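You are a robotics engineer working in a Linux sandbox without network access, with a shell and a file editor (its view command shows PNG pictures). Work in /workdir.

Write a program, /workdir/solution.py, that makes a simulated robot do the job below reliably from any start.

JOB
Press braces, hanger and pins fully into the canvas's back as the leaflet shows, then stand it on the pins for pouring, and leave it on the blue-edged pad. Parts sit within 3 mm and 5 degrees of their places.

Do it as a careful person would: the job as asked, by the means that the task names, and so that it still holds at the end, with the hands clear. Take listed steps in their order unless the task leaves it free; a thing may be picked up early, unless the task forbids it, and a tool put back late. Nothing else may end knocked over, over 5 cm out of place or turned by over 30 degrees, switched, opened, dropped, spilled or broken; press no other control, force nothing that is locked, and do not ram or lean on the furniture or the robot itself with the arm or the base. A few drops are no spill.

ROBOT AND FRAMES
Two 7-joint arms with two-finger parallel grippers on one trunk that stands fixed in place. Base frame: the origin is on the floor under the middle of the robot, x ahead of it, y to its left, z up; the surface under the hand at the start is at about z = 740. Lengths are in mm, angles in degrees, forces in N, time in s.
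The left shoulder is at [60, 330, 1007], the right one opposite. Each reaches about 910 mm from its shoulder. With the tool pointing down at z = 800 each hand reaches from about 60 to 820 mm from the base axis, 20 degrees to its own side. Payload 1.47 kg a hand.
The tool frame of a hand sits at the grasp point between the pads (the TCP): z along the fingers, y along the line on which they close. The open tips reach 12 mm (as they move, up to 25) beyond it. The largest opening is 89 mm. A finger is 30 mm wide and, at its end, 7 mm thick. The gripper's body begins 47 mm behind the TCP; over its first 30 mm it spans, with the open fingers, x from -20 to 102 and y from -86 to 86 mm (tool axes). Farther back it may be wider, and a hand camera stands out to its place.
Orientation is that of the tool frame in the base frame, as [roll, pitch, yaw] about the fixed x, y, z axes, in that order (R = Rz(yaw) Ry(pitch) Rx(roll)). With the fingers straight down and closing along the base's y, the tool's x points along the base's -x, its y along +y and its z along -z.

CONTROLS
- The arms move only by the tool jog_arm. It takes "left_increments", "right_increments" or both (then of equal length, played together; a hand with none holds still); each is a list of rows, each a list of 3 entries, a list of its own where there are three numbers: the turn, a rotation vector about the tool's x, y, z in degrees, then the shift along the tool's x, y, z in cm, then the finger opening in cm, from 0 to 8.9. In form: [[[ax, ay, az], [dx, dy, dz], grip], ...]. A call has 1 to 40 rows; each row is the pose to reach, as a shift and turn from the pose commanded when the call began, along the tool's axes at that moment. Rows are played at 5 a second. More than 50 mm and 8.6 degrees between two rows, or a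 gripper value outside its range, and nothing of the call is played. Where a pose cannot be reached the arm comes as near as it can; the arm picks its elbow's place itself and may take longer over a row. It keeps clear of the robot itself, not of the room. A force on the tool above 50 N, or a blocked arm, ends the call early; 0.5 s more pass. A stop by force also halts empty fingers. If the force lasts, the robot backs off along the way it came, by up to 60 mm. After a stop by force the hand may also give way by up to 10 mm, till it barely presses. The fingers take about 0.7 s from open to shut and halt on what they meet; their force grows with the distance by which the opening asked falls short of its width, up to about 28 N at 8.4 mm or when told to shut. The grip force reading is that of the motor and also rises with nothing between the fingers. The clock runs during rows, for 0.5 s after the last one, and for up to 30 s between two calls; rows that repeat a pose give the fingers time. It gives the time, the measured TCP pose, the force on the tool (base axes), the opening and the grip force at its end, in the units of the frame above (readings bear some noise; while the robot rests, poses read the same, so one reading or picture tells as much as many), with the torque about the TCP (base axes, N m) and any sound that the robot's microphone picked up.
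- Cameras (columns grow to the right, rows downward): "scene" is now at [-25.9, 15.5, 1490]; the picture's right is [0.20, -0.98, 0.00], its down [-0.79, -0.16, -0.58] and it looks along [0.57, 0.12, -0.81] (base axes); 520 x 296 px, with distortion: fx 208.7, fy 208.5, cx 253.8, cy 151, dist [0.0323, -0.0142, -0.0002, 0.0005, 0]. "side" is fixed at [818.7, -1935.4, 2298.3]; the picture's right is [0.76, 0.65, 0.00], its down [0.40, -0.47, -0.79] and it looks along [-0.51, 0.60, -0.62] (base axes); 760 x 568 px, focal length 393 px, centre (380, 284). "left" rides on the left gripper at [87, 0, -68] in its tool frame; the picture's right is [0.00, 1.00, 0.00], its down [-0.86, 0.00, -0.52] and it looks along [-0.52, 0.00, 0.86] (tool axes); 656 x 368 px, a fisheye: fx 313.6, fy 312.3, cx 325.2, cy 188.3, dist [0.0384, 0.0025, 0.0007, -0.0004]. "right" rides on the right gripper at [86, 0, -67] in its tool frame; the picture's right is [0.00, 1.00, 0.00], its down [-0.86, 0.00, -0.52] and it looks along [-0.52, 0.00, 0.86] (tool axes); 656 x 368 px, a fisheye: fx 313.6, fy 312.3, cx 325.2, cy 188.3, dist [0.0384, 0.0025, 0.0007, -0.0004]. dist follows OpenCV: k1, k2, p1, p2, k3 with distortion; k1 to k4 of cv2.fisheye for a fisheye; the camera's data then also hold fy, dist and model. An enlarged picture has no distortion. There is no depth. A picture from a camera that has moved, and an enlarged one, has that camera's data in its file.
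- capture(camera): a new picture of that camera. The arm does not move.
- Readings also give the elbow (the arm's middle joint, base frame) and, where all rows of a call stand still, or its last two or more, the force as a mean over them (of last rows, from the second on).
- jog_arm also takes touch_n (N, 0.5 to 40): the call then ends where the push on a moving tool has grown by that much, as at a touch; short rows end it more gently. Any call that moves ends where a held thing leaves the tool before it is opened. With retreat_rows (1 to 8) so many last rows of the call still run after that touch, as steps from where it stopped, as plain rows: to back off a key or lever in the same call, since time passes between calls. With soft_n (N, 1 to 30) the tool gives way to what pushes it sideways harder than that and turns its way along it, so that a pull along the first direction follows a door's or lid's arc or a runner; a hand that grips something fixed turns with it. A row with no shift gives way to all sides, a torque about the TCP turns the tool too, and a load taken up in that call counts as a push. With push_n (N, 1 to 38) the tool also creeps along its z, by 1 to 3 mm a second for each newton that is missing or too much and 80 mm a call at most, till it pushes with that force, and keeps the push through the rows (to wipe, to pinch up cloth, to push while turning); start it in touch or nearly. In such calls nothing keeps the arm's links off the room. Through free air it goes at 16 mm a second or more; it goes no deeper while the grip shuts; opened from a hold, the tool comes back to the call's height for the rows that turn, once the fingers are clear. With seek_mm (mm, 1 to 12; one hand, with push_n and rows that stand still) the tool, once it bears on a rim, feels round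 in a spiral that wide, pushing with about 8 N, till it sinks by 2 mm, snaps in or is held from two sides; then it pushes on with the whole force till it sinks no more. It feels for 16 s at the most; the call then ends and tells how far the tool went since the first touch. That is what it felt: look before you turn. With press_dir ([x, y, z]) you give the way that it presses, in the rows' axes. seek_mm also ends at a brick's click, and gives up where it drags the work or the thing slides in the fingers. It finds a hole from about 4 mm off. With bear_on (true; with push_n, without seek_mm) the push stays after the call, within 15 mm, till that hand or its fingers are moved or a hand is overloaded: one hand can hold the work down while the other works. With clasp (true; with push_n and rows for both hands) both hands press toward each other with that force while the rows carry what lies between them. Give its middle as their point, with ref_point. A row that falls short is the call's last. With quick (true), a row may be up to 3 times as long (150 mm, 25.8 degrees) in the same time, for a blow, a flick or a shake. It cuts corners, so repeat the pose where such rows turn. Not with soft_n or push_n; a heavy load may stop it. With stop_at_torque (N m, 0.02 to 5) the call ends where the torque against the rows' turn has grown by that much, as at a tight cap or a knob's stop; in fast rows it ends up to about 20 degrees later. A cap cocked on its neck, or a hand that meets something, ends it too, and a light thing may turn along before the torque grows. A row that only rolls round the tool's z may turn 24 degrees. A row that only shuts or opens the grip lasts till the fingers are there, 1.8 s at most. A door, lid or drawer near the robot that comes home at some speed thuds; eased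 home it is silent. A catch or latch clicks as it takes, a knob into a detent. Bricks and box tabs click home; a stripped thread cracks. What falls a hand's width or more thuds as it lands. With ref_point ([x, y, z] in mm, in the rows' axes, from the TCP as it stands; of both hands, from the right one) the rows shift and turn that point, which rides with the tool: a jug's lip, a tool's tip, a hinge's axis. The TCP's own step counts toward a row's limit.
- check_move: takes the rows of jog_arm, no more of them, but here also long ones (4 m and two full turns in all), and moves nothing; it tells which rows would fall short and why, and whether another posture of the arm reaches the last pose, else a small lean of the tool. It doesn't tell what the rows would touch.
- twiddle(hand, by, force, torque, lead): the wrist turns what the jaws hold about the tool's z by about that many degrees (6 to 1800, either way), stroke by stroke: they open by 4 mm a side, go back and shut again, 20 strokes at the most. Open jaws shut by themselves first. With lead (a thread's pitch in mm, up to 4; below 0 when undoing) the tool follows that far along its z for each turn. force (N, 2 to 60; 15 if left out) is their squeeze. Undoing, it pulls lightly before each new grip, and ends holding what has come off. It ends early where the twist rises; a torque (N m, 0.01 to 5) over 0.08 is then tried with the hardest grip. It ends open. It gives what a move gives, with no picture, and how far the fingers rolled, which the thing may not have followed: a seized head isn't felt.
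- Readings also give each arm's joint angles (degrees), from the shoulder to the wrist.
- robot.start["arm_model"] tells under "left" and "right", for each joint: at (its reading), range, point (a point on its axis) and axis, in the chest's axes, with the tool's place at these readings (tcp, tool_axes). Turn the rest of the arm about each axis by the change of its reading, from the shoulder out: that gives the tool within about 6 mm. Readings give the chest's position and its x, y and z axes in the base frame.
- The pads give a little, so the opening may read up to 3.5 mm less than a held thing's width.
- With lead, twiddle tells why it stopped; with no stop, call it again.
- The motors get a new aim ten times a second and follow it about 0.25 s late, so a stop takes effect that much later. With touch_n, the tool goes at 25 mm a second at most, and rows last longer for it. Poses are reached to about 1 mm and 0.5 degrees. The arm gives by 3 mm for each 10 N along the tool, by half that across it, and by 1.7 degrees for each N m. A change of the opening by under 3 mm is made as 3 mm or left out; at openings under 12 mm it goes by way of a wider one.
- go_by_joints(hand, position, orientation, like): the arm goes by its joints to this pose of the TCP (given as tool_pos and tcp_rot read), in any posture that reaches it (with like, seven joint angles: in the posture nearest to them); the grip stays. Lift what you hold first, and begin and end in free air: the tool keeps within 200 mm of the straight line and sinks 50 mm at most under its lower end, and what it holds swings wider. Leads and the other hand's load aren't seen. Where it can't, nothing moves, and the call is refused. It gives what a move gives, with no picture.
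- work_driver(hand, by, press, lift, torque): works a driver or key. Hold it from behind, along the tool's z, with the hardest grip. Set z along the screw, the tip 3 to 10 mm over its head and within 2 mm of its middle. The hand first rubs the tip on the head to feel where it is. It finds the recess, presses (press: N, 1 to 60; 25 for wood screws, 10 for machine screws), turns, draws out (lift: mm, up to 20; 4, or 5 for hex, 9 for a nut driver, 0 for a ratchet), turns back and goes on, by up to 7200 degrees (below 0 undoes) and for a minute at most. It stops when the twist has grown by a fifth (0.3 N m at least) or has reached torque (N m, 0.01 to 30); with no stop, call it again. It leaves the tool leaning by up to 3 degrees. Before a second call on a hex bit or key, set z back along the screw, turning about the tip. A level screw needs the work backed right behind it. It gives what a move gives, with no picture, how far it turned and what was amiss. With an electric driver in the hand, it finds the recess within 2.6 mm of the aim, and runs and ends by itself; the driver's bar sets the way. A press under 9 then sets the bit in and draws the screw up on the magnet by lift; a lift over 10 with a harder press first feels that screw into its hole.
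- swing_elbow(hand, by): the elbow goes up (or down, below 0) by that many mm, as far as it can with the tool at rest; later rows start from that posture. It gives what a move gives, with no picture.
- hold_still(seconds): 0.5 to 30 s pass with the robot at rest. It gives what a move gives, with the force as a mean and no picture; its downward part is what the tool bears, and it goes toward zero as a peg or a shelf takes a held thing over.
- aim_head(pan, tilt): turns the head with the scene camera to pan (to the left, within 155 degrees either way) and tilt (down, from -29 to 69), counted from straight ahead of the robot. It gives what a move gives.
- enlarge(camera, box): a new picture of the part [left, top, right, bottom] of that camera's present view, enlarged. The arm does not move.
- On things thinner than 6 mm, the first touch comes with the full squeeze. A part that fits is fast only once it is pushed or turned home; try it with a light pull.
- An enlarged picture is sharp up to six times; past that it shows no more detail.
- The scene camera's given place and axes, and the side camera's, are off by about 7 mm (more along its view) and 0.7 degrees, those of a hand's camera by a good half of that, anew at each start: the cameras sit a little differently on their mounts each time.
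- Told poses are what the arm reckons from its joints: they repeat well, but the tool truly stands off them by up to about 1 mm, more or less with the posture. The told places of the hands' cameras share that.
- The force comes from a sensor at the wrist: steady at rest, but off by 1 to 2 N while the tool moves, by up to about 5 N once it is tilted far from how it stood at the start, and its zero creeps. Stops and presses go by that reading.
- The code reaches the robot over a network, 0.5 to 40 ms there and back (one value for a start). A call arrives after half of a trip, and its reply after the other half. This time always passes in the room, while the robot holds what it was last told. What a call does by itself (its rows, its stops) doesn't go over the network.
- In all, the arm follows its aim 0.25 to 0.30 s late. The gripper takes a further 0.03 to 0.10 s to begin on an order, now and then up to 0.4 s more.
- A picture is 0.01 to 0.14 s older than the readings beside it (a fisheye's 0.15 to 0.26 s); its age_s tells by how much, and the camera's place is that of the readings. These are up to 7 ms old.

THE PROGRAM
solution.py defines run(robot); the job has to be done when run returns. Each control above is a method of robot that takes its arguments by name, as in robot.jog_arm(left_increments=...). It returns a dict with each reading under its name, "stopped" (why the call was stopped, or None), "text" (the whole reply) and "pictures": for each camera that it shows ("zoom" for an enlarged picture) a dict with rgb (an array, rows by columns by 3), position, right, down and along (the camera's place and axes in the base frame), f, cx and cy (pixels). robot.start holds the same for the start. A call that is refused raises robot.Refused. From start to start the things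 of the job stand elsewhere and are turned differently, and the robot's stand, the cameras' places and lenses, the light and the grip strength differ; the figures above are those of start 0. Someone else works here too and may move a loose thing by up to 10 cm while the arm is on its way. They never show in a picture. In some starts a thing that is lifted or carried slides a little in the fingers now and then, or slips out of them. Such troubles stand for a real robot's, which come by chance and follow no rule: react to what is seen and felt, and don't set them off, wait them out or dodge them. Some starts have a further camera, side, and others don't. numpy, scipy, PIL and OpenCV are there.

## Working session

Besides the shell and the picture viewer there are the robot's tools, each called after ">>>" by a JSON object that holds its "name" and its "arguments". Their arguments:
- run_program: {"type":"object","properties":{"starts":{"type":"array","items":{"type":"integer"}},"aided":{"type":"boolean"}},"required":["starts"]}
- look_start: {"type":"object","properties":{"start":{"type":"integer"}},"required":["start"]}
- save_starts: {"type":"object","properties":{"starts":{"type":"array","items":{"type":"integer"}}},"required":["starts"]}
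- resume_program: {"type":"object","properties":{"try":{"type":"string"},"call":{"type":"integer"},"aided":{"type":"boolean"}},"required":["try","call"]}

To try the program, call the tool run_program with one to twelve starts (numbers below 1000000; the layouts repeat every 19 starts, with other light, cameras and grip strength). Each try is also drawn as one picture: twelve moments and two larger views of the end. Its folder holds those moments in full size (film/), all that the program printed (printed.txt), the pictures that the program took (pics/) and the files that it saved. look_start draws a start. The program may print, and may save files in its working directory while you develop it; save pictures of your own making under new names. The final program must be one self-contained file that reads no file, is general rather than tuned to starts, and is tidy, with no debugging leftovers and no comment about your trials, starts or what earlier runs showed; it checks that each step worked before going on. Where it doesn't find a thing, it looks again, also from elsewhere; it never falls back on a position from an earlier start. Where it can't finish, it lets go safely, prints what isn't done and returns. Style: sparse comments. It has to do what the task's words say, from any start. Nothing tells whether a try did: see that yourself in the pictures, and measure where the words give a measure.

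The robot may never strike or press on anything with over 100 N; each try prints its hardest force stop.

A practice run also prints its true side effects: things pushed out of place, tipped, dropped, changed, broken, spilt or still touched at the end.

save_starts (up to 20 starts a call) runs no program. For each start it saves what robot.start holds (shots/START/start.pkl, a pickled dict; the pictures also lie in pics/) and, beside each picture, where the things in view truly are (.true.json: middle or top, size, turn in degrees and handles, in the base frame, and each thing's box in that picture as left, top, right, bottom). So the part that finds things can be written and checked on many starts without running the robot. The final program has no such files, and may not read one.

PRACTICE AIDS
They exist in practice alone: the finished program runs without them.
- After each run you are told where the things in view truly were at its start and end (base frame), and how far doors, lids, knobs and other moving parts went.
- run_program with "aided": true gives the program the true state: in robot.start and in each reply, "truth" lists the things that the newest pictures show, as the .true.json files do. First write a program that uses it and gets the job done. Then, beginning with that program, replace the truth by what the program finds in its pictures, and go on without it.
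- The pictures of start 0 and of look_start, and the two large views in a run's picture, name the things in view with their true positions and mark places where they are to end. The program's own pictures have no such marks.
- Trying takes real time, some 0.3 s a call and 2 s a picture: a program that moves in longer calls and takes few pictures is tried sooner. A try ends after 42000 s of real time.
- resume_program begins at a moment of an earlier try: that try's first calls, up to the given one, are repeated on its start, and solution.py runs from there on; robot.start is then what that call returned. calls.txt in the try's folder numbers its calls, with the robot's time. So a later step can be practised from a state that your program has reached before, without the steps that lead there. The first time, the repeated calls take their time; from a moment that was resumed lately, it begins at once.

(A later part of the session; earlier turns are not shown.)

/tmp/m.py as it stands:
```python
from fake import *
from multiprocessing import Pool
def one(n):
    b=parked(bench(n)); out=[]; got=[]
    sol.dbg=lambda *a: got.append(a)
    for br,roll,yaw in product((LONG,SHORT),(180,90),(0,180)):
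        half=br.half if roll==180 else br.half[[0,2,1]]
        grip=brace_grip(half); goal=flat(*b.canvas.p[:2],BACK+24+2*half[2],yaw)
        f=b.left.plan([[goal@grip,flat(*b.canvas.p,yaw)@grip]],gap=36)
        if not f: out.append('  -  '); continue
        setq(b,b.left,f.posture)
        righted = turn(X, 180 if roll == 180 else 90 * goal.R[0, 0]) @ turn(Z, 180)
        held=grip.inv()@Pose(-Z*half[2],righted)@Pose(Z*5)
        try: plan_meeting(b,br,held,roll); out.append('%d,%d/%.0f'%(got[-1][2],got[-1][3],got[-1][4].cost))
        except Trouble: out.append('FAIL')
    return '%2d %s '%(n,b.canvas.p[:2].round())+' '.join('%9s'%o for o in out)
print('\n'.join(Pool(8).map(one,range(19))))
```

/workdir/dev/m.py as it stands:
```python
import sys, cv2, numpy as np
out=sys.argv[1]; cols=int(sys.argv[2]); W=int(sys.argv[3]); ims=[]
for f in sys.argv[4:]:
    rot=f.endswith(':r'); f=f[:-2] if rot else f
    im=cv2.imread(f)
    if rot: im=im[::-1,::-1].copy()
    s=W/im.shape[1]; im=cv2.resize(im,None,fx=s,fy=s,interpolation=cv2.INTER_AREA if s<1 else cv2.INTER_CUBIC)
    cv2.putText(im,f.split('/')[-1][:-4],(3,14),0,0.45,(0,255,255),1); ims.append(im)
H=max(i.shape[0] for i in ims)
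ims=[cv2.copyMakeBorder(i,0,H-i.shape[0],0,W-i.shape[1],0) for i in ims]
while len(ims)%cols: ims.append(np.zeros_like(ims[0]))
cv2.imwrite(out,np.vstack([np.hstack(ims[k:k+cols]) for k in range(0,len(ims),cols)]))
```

View /workdir/runs/058_start117/film.png

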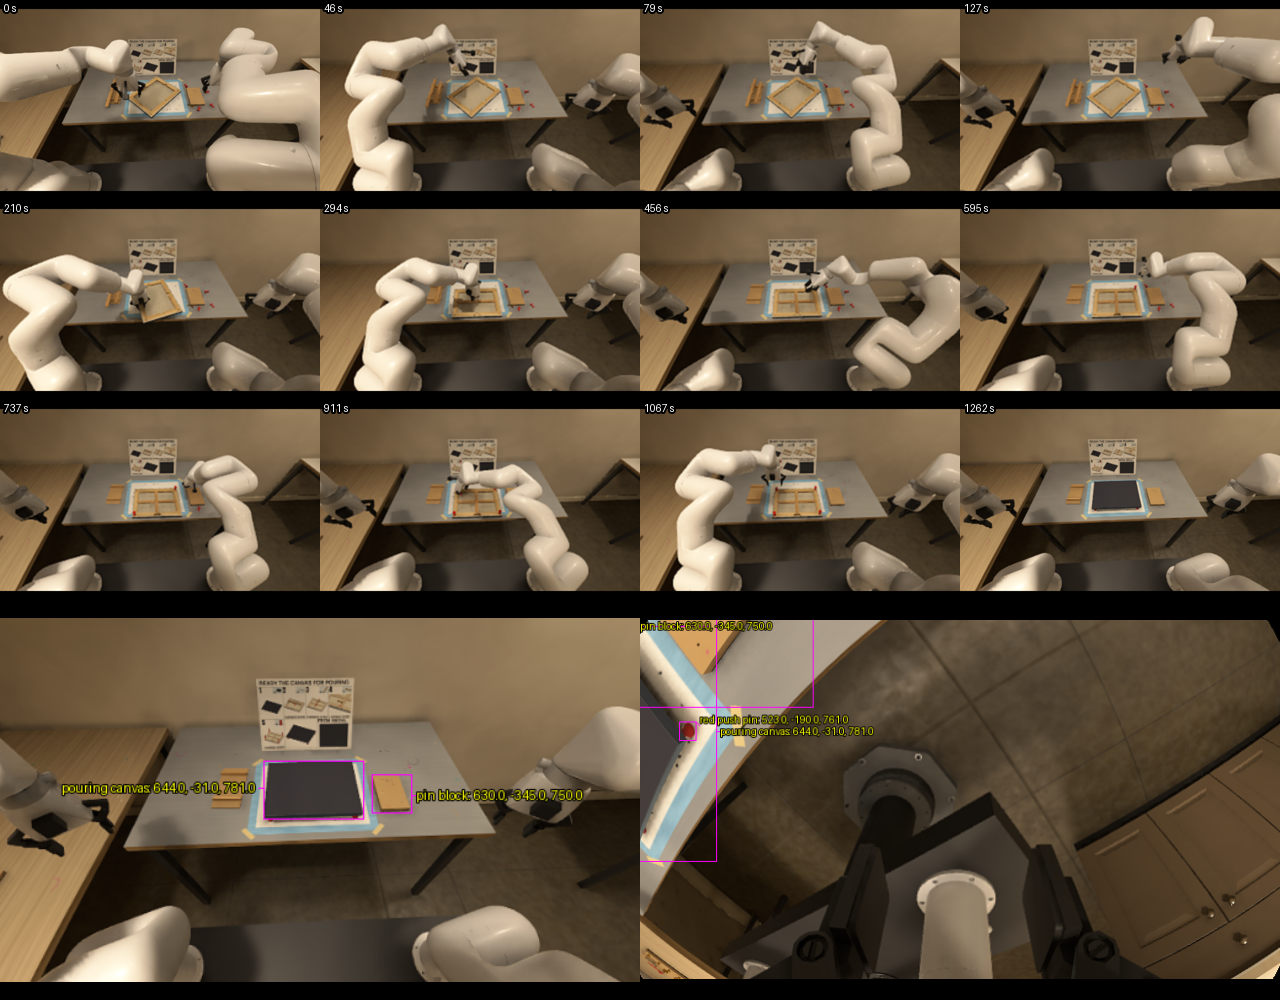

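>>> {"name": "run_program", "arguments": {"starts": [118,119,120,121,122,123,124]}}

```text
start 118: the program ran to its end; ended at 1101 s after 822 calls; force stops 1, the hardest at 50 N; side effects: none; picture: runs/059_start118/film.png
truly, at the start (base frame, mm): blue-edged pad top [655.0, 120.0, 740.0], turned -90.0 degrees; pouring canvas middle [647.0, 159.0, 749.0], turned -95.0 degrees; long brace middle [595.0, 469.0, 765.0], turned 4.0 degrees; short brace middle [599.0, 413.0, 765.0], turned -86.0 degrees; sawtooth hanger middle [487.0, -200.0, 746.0], turned -164.0 degrees; red push pin middle [716.0, -92.0, 757.0], turned 80.0 degrees; red push pin middle [597.0, -309.0, 750.0], turned -35.0 degrees; red push pin middle [792.0, -178.0, 750.0], turned -102.0 degrees; red push pin middle [507.0, -294.0, 750.0], turned -161.0 degrees; pin block middle [625.0, -159.0, 750.0], turned -90.0 degrees; brace rest middle [597.0, 441.0, 750.0], turned -86.0 degrees
truly, at the end (base frame, mm): blue-edged pad top [655.0, 120.0, 740.0], turned -90.0 degrees; pouring canvas middle [646.0, 118.0, 781.0], turned 90.0 degrees; long brace middle [646.0, 118.0, 777.0], turned -90.0 degrees; short brace middle [646.0, 118.0, 777.0], turned -90.0 degrees; sawtooth hanger middle [772.0, 119.0, 772.0], turned 90.0 degrees; red push pin middle [525.0, 277.0, 762.0], turned -15.0 degrees; red push pin middle [766.0, 278.0, 762.0], turned -107.0 degrees; red push pin middle [767.0, -40.0, 762.0], turned -124.0 degrees; red push pin middle [526.0, -41.0, 762.0], turned -40.0 degrees; brace rest middle [597.0, 441.0, 750.0], turned -86.0 degrees
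The canvas stands on its pins on the pad.

start 119: the program ran to its end; ended at 1099 s after 820 calls; force stops 0; side effects: none; picture: runs/059_start119/film.png
truly, at the start (base frame, mm): blue-edged pad top [655.0, 170.0, 740.0], turned -90.0 degrees; pouring canvas middle [699.0, 174.0, 749.0], turned -90.0 degrees; long brace middle [648.0, 516.0, 765.0], turned 15.0 degrees; short brace middle [663.0, 462.0, 765.0], turned -75.0 degrees; sawtooth hanger middle [738.0, -289.0, 746.0], turned -80.0 degrees; red push pin middle [548.0, -229.0, 750.0], turned 141.0 degrees; red push pin middle [758.0, -80.0, 750.0], turned 31.0 degrees; red push pin middle [580.0, -221.0, 750.0], turned -123.0 degrees; red push pin middle [621.0, -255.0, 750.0], turned -33.0 degrees
truly, at the end (base frame, mm): blue-edged pad top [655.0, 170.0, 740.0], turned -90.0 degrees; pouring canvas middle [643.0, 140.0, 782.0], turned 90.0 degrees; long brace middle [643.0, 140.0, 778.0], turned 90.0 degrees; short brace middle [643.0, 140.0, 778.0], turned -90.0 degrees; sawtooth hanger middle [769.0, 141.0, 773.0], turned 90.0 degrees; red push pin middle [763.0, 300.0, 762.0], turned 165.0 degrees; red push pin middle [765.0, -18.0, 762.0], turned -89.0 degrees; red push pin middle [522.0, 298.0, 762.0], turned -63.0 degrees; red push pin middle [524.0, -20.0, 762.0], turned 59.0 degrees; brace rest middle [656.0, 489.0, 750.0], turned -75.0 degrees
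While fitting the second pin: the fingers met something over the pin.
The canvas stands on its pins on the pad.

start 120: the program ran to its end; ended at 1220 s after 930 calls; force stops 0; side effects: none; picture: runs/059_start120/film.png
truly, at the start (base frame, mm): blue-edged pad top [705.0, 70.0, 740.0], turned -90.0 degrees; pouring canvas middle [665.0, 78.0, 749.0], turned 93.0 degrees; long brace middle [656.0, 422.0, 765.0], turned -2.0 degrees; short brace middle [654.0, 366.0, 765.0], turned -92.0 degrees; sawtooth hanger middle [810.0, -212.0, 746.0], turned 138.0 degrees; red push pin middle [527.0, -307.0, 750.0], turned -163.0 degrees; red push pin middle [650.0, -161.0, 750.0], turned 79.0 degrees; red push pin middle [593.0, -332.0, 750.0], turned -85.0 degrees; red push pin middle [572.0, -243.0, 750.0], turned -151.0 degrees; brace rest middle [655.0, 394.0, 750.0], turned -92.0 degrees; pin block middle [677.0, -234.0, 750.0], turned -93.0 degrees; leaflet middle [965.0, 135.0, 873.0], turned -96.0 degrees
truly, at the end (base frame, mm): blue-edged pad top [705.0, 70.0, 740.0], turned -90.0 degrees; pouring canvas middle [656.0, 71.0, 781.0], turned 90.0 degrees; long brace middle [656.0, 71.0, 777.0], turned -90.0 degrees; short brace middle [656.0, 71.0, 777.0], turned -90.0 degrees; sawtooth hanger middle [782.0, 70.0, 772.0], turned 90.0 degrees; red push pin middle [535.0, -88.0, 762.0], turned 32.0 degrees; red push pin middle [776.0, -89.0, 762.0], turned -179.0 degrees; red push pin middle [777.0, 230.0, 762.0], turned -137.0 degrees; red push pin middle [535.0, 230.0, 762.0], turned -16.0 degrees
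The canvas stands on its pins on the pad.

start 121: the program ran to its end; ended at 1142 s after 870 calls; force stops 1, the hardest at 50 N; side effects: none; picture: runs/059_start121/film.png
truly, at the start (base frame, mm): blue-edged pad top [655.0, -30.0, 740.0], turned -90.0 degrees; pouring canvas middle [677.0, 31.0, 749.0], turned 179.0 degrees; long brace middle [633.0, 290.0, 765.0], turned 3.0 degrees; short brace middle [636.0, 234.0, 765.0], turned -87.0 degrees; sawtooth hanger middle [683.0, -508.0, 746.0], turned -43.0 degrees; red push pin middle [521.0, -414.0, 750.0], turned -178.0 degrees; red push pin middle [648.0, -354.0, 750.0], turned -170.0 degrees; red push pin middle [767.0, -302.0, 750.0], turned -118.0 degrees; red push pin middle [659.0, -390.0, 750.0], turned -51.0 degrees; brace rest middle [634.0, 262.0, 750.0], turned -87.0 degrees; pin block middle [548.0, -329.0, 750.0], turned -90.0 degrees
truly, at the end (base frame, mm): blue-edged pad top [655.0, -30.0, 740.0], turned -90.0 degrees; pouring canvas middle [646.0, 0.0, 781.0], turned 90.0 degrees; long brace middle [646.0, 0.0, 777.0], turned -90.0 degrees; short brace middle [646.0, 0.0, 777.0], turned -90.0 degrees; sawtooth hanger middle [772.0, 0.0, 772.0], turned 90.0 degrees; red push pin middle [525.0, -158.0, 762.0], turned 45.0 degrees; red push pin middle [527.0, 160.0, 762.0], turned -49.0 degrees; red push pin middle [768.0, 159.0, 762.0], turned -109.0 degrees; red push pin middle [766.0, -159.0, 762.0], turned 118.0 degrees; pin block middle [548.0, -329.0, 750.0], turned -90.0 degrees
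While fitting the second pin: the pin slipped in the fingers.
The canvas stands on its pins on the pad.

start 122: the program ran to its end; ended at 1033 s after 817 calls; force stops 0; side effects: none; picture: runs/059_start122/film.png
truly, at the start (base frame, mm): blue-edged pad top [605.0, 170.0, 740.0], turned -90.0 degrees; pouring canvas middle [604.0, 154.0, 749.0], turned 105.0 degrees; long brace middle [558.0, 543.0, 765.0], turned -22.0 degrees; short brace middle [537.0, 491.0, 765.0], turned -112.0 degrees; sawtooth hanger middle [629.0, -116.0, 746.0], turned -38.0 degrees; red push pin middle [719.0, -131.0, 750.0], turned 77.0 degrees; red push pin middle [592.0, -199.0, 757.0], turned -3.0 degrees; red push pin middle [475.0, -239.0, 750.0], turned -113.0 degrees; red push pin middle [418.0, -257.0, 750.0], turned -177.0 degrees; pin block middle [490.0, -148.0, 750.0], turned -91.0 degrees; brace rest middle [548.0, 517.0, 750.0], turned -112.0 degrees
truly, at the end (base frame, mm): blue-edged pad top [605.0, 170.0, 740.0], turned -90.0 degrees; pouring canvas middle [593.0, 141.0, 781.0], turned 90.0 degrees; long brace middle [593.0, 141.0, 777.0], turned -90.0 degrees; short brace middle [593.0, 141.0, 777.0], turned -90.0 degrees; sawtooth hanger middle [719.0, 141.0, 772.0], turned 90.0 degrees; red push pin middle [472.0, 300.0, 762.0], turned -46.0 degrees; red push pin middle [714.0, -18.0, 762.0], turned -135.0 degrees; red push pin middle [713.0, 300.0, 762.0], turned -111.0 degrees; red push pin middle [473.0, -18.0, 761.0], turned 32.0 degrees; brace rest middle [548.0, 517.0, 750.0], turned -112.0 degrees
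The canvas stands on its pins on the pad.

start 123: the program ran to its end; ended at 1091 s after 831 calls; force stops 1, the hardest at 50 N; side effects: none; picture: runs/059_start123/film.png
truly, at the start (base frame, mm): blue-edged pad top [505.0, 20.0, 740.0], turned -90.0 degrees; pouring canvas middle [497.0, 46.0, 749.0], turned 97.0 degrees; long brace middle [550.0, 371.0, 765.0], turned -13.0 degrees; short brace middle [538.0, 316.0, 765.0], turned -103.0 degrees; sawtooth hanger middle [340.0, -419.0, 746.0], turned -1.0 degrees; red push pin middle [590.0, -350.0, 750.0], turned -176.0 degrees; red push pin middle [628.0, -291.0, 750.0], turned -139.0 degrees; red push pin middle [369.0, -319.0, 750.0], turned 178.0 degrees; red push pin middle [421.0, -427.0, 750.0], turned -91.0 degrees; pin block middle [480.0, -295.0, 750.0], turned -90.0 degrees; brace rest middle [544.0, 344.0, 750.0], turned -103.0 degrees
truly, at the end (base frame, mm): blue-edged pad top [505.0, 20.0, 740.0], turned -90.0 degrees; pouring canvas middle [493.0, -9.0, 781.0], turned 90.0 degrees; long brace middle [493.0, -9.0, 777.0], turned -90.0 degrees; short brace middle [493.0, -9.0, 777.0], turned -90.0 degrees; sawtooth hanger middle [619.0, -9.0, 772.0], turned 90.0 degrees; red push pin middle [614.0, -168.0, 762.0], turned -88.0 degrees; red push pin middle [612.0, 150.0, 762.0], turned -104.0 degrees; red push pin middle [371.0, 149.0, 762.0], turned -15.0 degrees; red push pin middle [373.0, -169.0, 761.0], turned -116.0 degrees; pin block middle [480.0, -295.0, 750.0], turned -90.0 degrees; brace rest middle [544.0, 344.0, 750.0], turned -103.0 degrees
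While fitting the hanger: the hanger slipped in the fingers.
The canvas stands on its pins on the pad.

start 124: the program ran to its end; ended at 1159 s after 872 calls; force stops 0; side effects: none; picture: runs/059_start124/film.png
truly, at the start (base frame, mm): blue-edged pad top [705.0, -30.0, 740.0], turned -90.0 degrees; pouring canvas middle [692.0, 13.0, 749.0], turned -93.0 degrees; long brace middle [643.0, 341.0, 765.0], turned -8.0 degrees; short brace middle [635.0, 286.0, 765.0], turned -98.0 degrees; sawtooth hanger middle [559.0, -430.0, 746.0], turned -57.0 degrees; red push pin middle [821.0, -363.0, 750.0], turned -32.0 degrees; red push pin middle [655.0, -488.0, 750.0], turned -24.0 degrees; red push pin middle [779.0, -418.0, 750.0], turned -5.0 degrees; red push pin middle [549.0, -324.0, 750.0], turned -151.0 degrees; brace rest middle [639.0, 314.0, 750.0], turned -98.0 degrees; pin block middle [692.0, -334.0, 750.0], turned -99.0 degrees
truly, at the end (base frame, mm): blue-edged pad top [705.0, -30.0, 740.0], turned -90.0 degrees; pouring canvas middle [677.0, 0.0, 781.0], turned 90.0 degrees; long brace middle [677.0, 0.0, 777.0], turned -90.0 degrees; short brace middle [677.0, 0.0, 777.0], turned 90.0 degrees; sawtooth hanger middle [803.0, -1.0, 772.0], turned 90.0 degrees; red push pin middle [557.0, 159.0, 762.0], turned -75.0 degrees; red push pin middle [798.0, 158.0, 762.0], turned -135.0 degrees; red push pin middle [797.0, -160.0, 762.0], turned -79.0 degrees; red push pin middle [557.0, -159.0, 762.0], turned 48.0 degrees
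While fitting the hanger: the hanger was missed.
While fitting the fourth pin: the right hand cannot reach there.
The canvas stands on its pins on the pad.
```

```bash
cd /workdir; md5sum solution.py runs/059_start124/solution.py; head -c 500 runs/058_start106/calls.txt; echo; for n in 058_start106 058_start108 058_start110 058_start114 059_start118 059_start121 059_start123; do echo $n; grep -i "force on\|50 N\|above\|overload" runs/$n/calls.txt | head -2 | cut -c1-260; done; grep -c slipped runs/05[89]_*/printed.txt | grep -v ":0"; python3 - <<'EOF'
import glob,cv2,numpy as np
ims=[]
for d in sorted(glob.glob('/workdir/runs/05[89]_start*')):
    im=cv2.imread(d+'/film.png')[650:900,120:520].copy()
    cv2.putText(im,d.split('start')[1],(5,20),0,0.7,(255,255,255),2); ims.append(cv2.resize(im,(320,200),interpolation=cv2.INTER_AREA))
ims.append(np.zeros_like(ims[0]))
cv2.imwrite('/workdir/dev/a.png',np.vstack([np.hstack(ims[k:k+5]) for k in range(0,20,5)]))
EOF
ls runs/059_start124/pics | grep zoom.png | tail -5
```

```text
21c0d4f51c673ad12a66021b706a0089  solution.py
21c0d4f51c673ad12a66021b706a0089  runs/059_start124/solution.py
1 2.2 s go_by_joints
2 4.4 s go_by_joints
3 5.2 s jog_arm
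4 6.8 s go_by_joints
5 8.4 s go_by_joints
6 10.0 s go_by_joints
7 10.8 s jog_arm
8 11.8 s hold_still
9 11.8 s enlarge
10 14.8 s go_by_joints
11 16.0 s go_by_joints
12 17.5 s jog_arm
13 18.5 s hold_still
14 18.5 s enlarge
15 22.1 s go_by_joints
16 22.8 s jog_arm
17 23.8 s hold_still
18 23.8 s enlarge
19 25.2 s go_by_joints
20 26.0 s jog_arm
21 27.0 s hold_still
22 27.0 s enlarge
23 27.8 s jog_arm
24 28.9 s go_by_joints
25 31.7 s go_by_join
058_start106
058_start108
058_start110
058_start114
059_start118
059_start121
059_start123
runs/058_start106/printed.txt:2
runs/058_start107/printed.txt:1
runs/058_start110/printed.txt:2
runs/058_start112/printed.txt:1
runs/058_start114/printed.txt:1
runs/058_start116/printed.txt:3
runs/058_start117/printed.txt:3
runs/059_start121/printed.txt:1
runs/059_start123/printed.txt:1
856_zoom.png
872_zoom.png
875_zoom.png
880_zoom.png
931_zoom.png
```

View /workdir/dev/a.png

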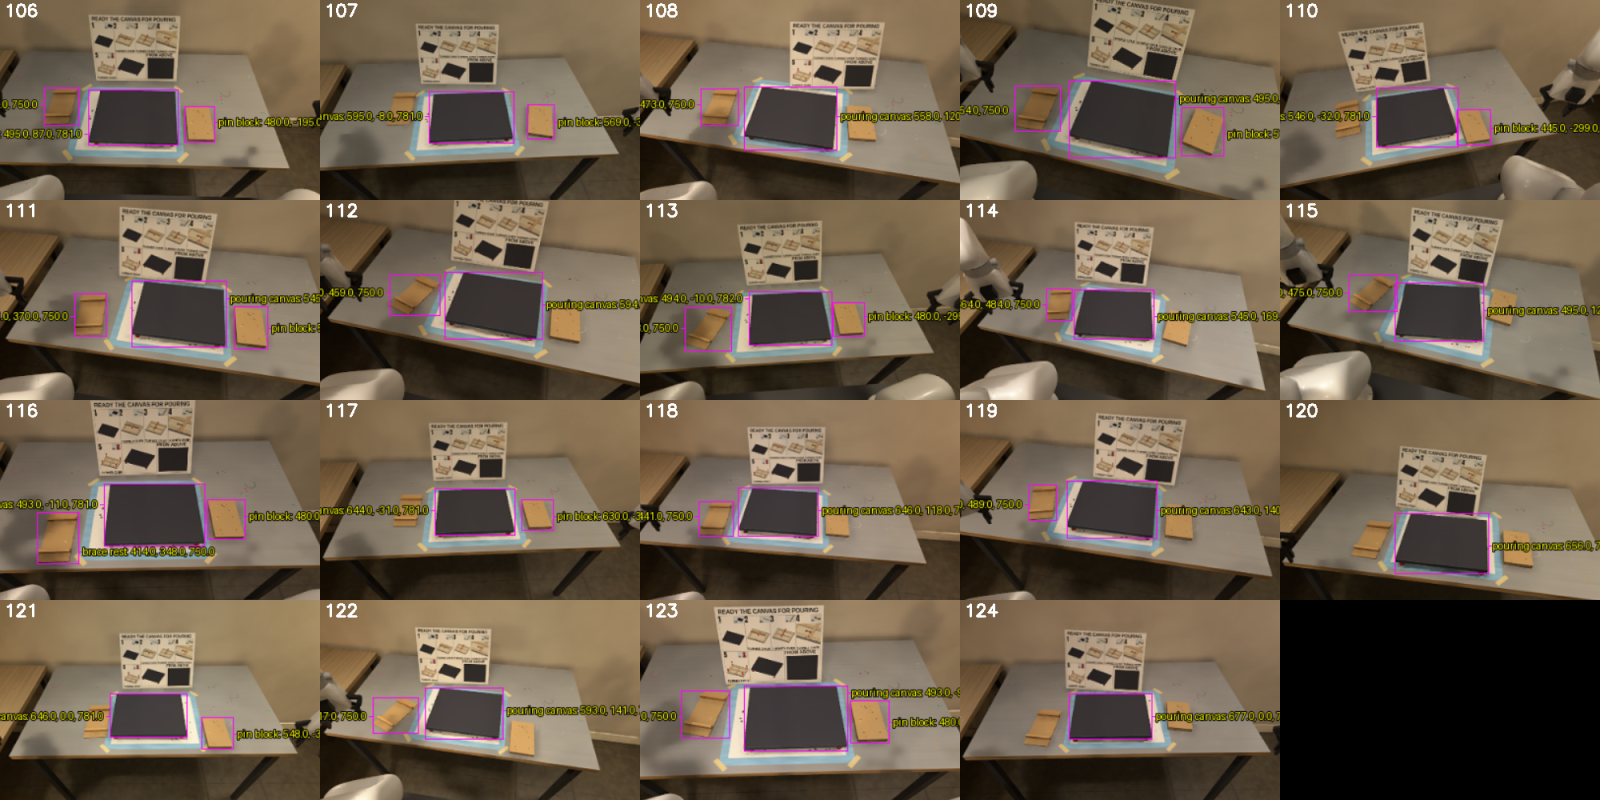

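```bash
cd /workdir; F=""; for n in 058_start107 058_start110 058_start112 058_start116 059_start123 059_start124; do F="$F $(ls runs/$n/pics/*zoom.png | sort -V | tail -3 | head -1)"; done; python3 dev/m.py dev/a.png 3 520 $F
```

```text
(no output)
```

View /workdir/dev/a.png

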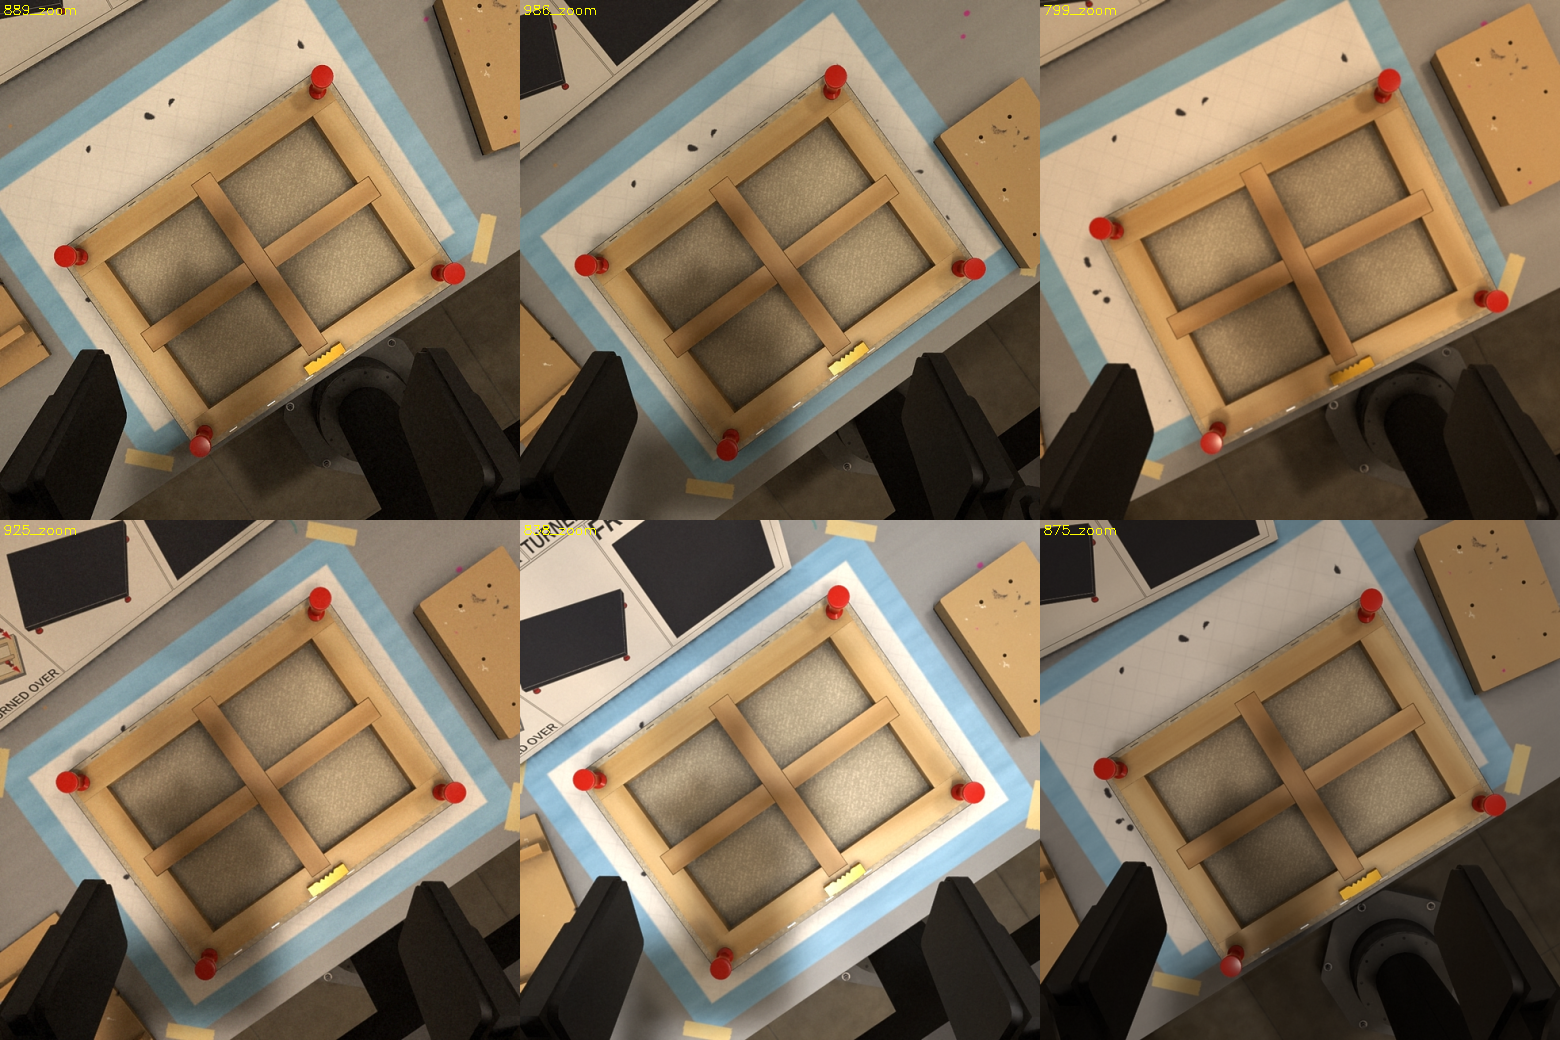

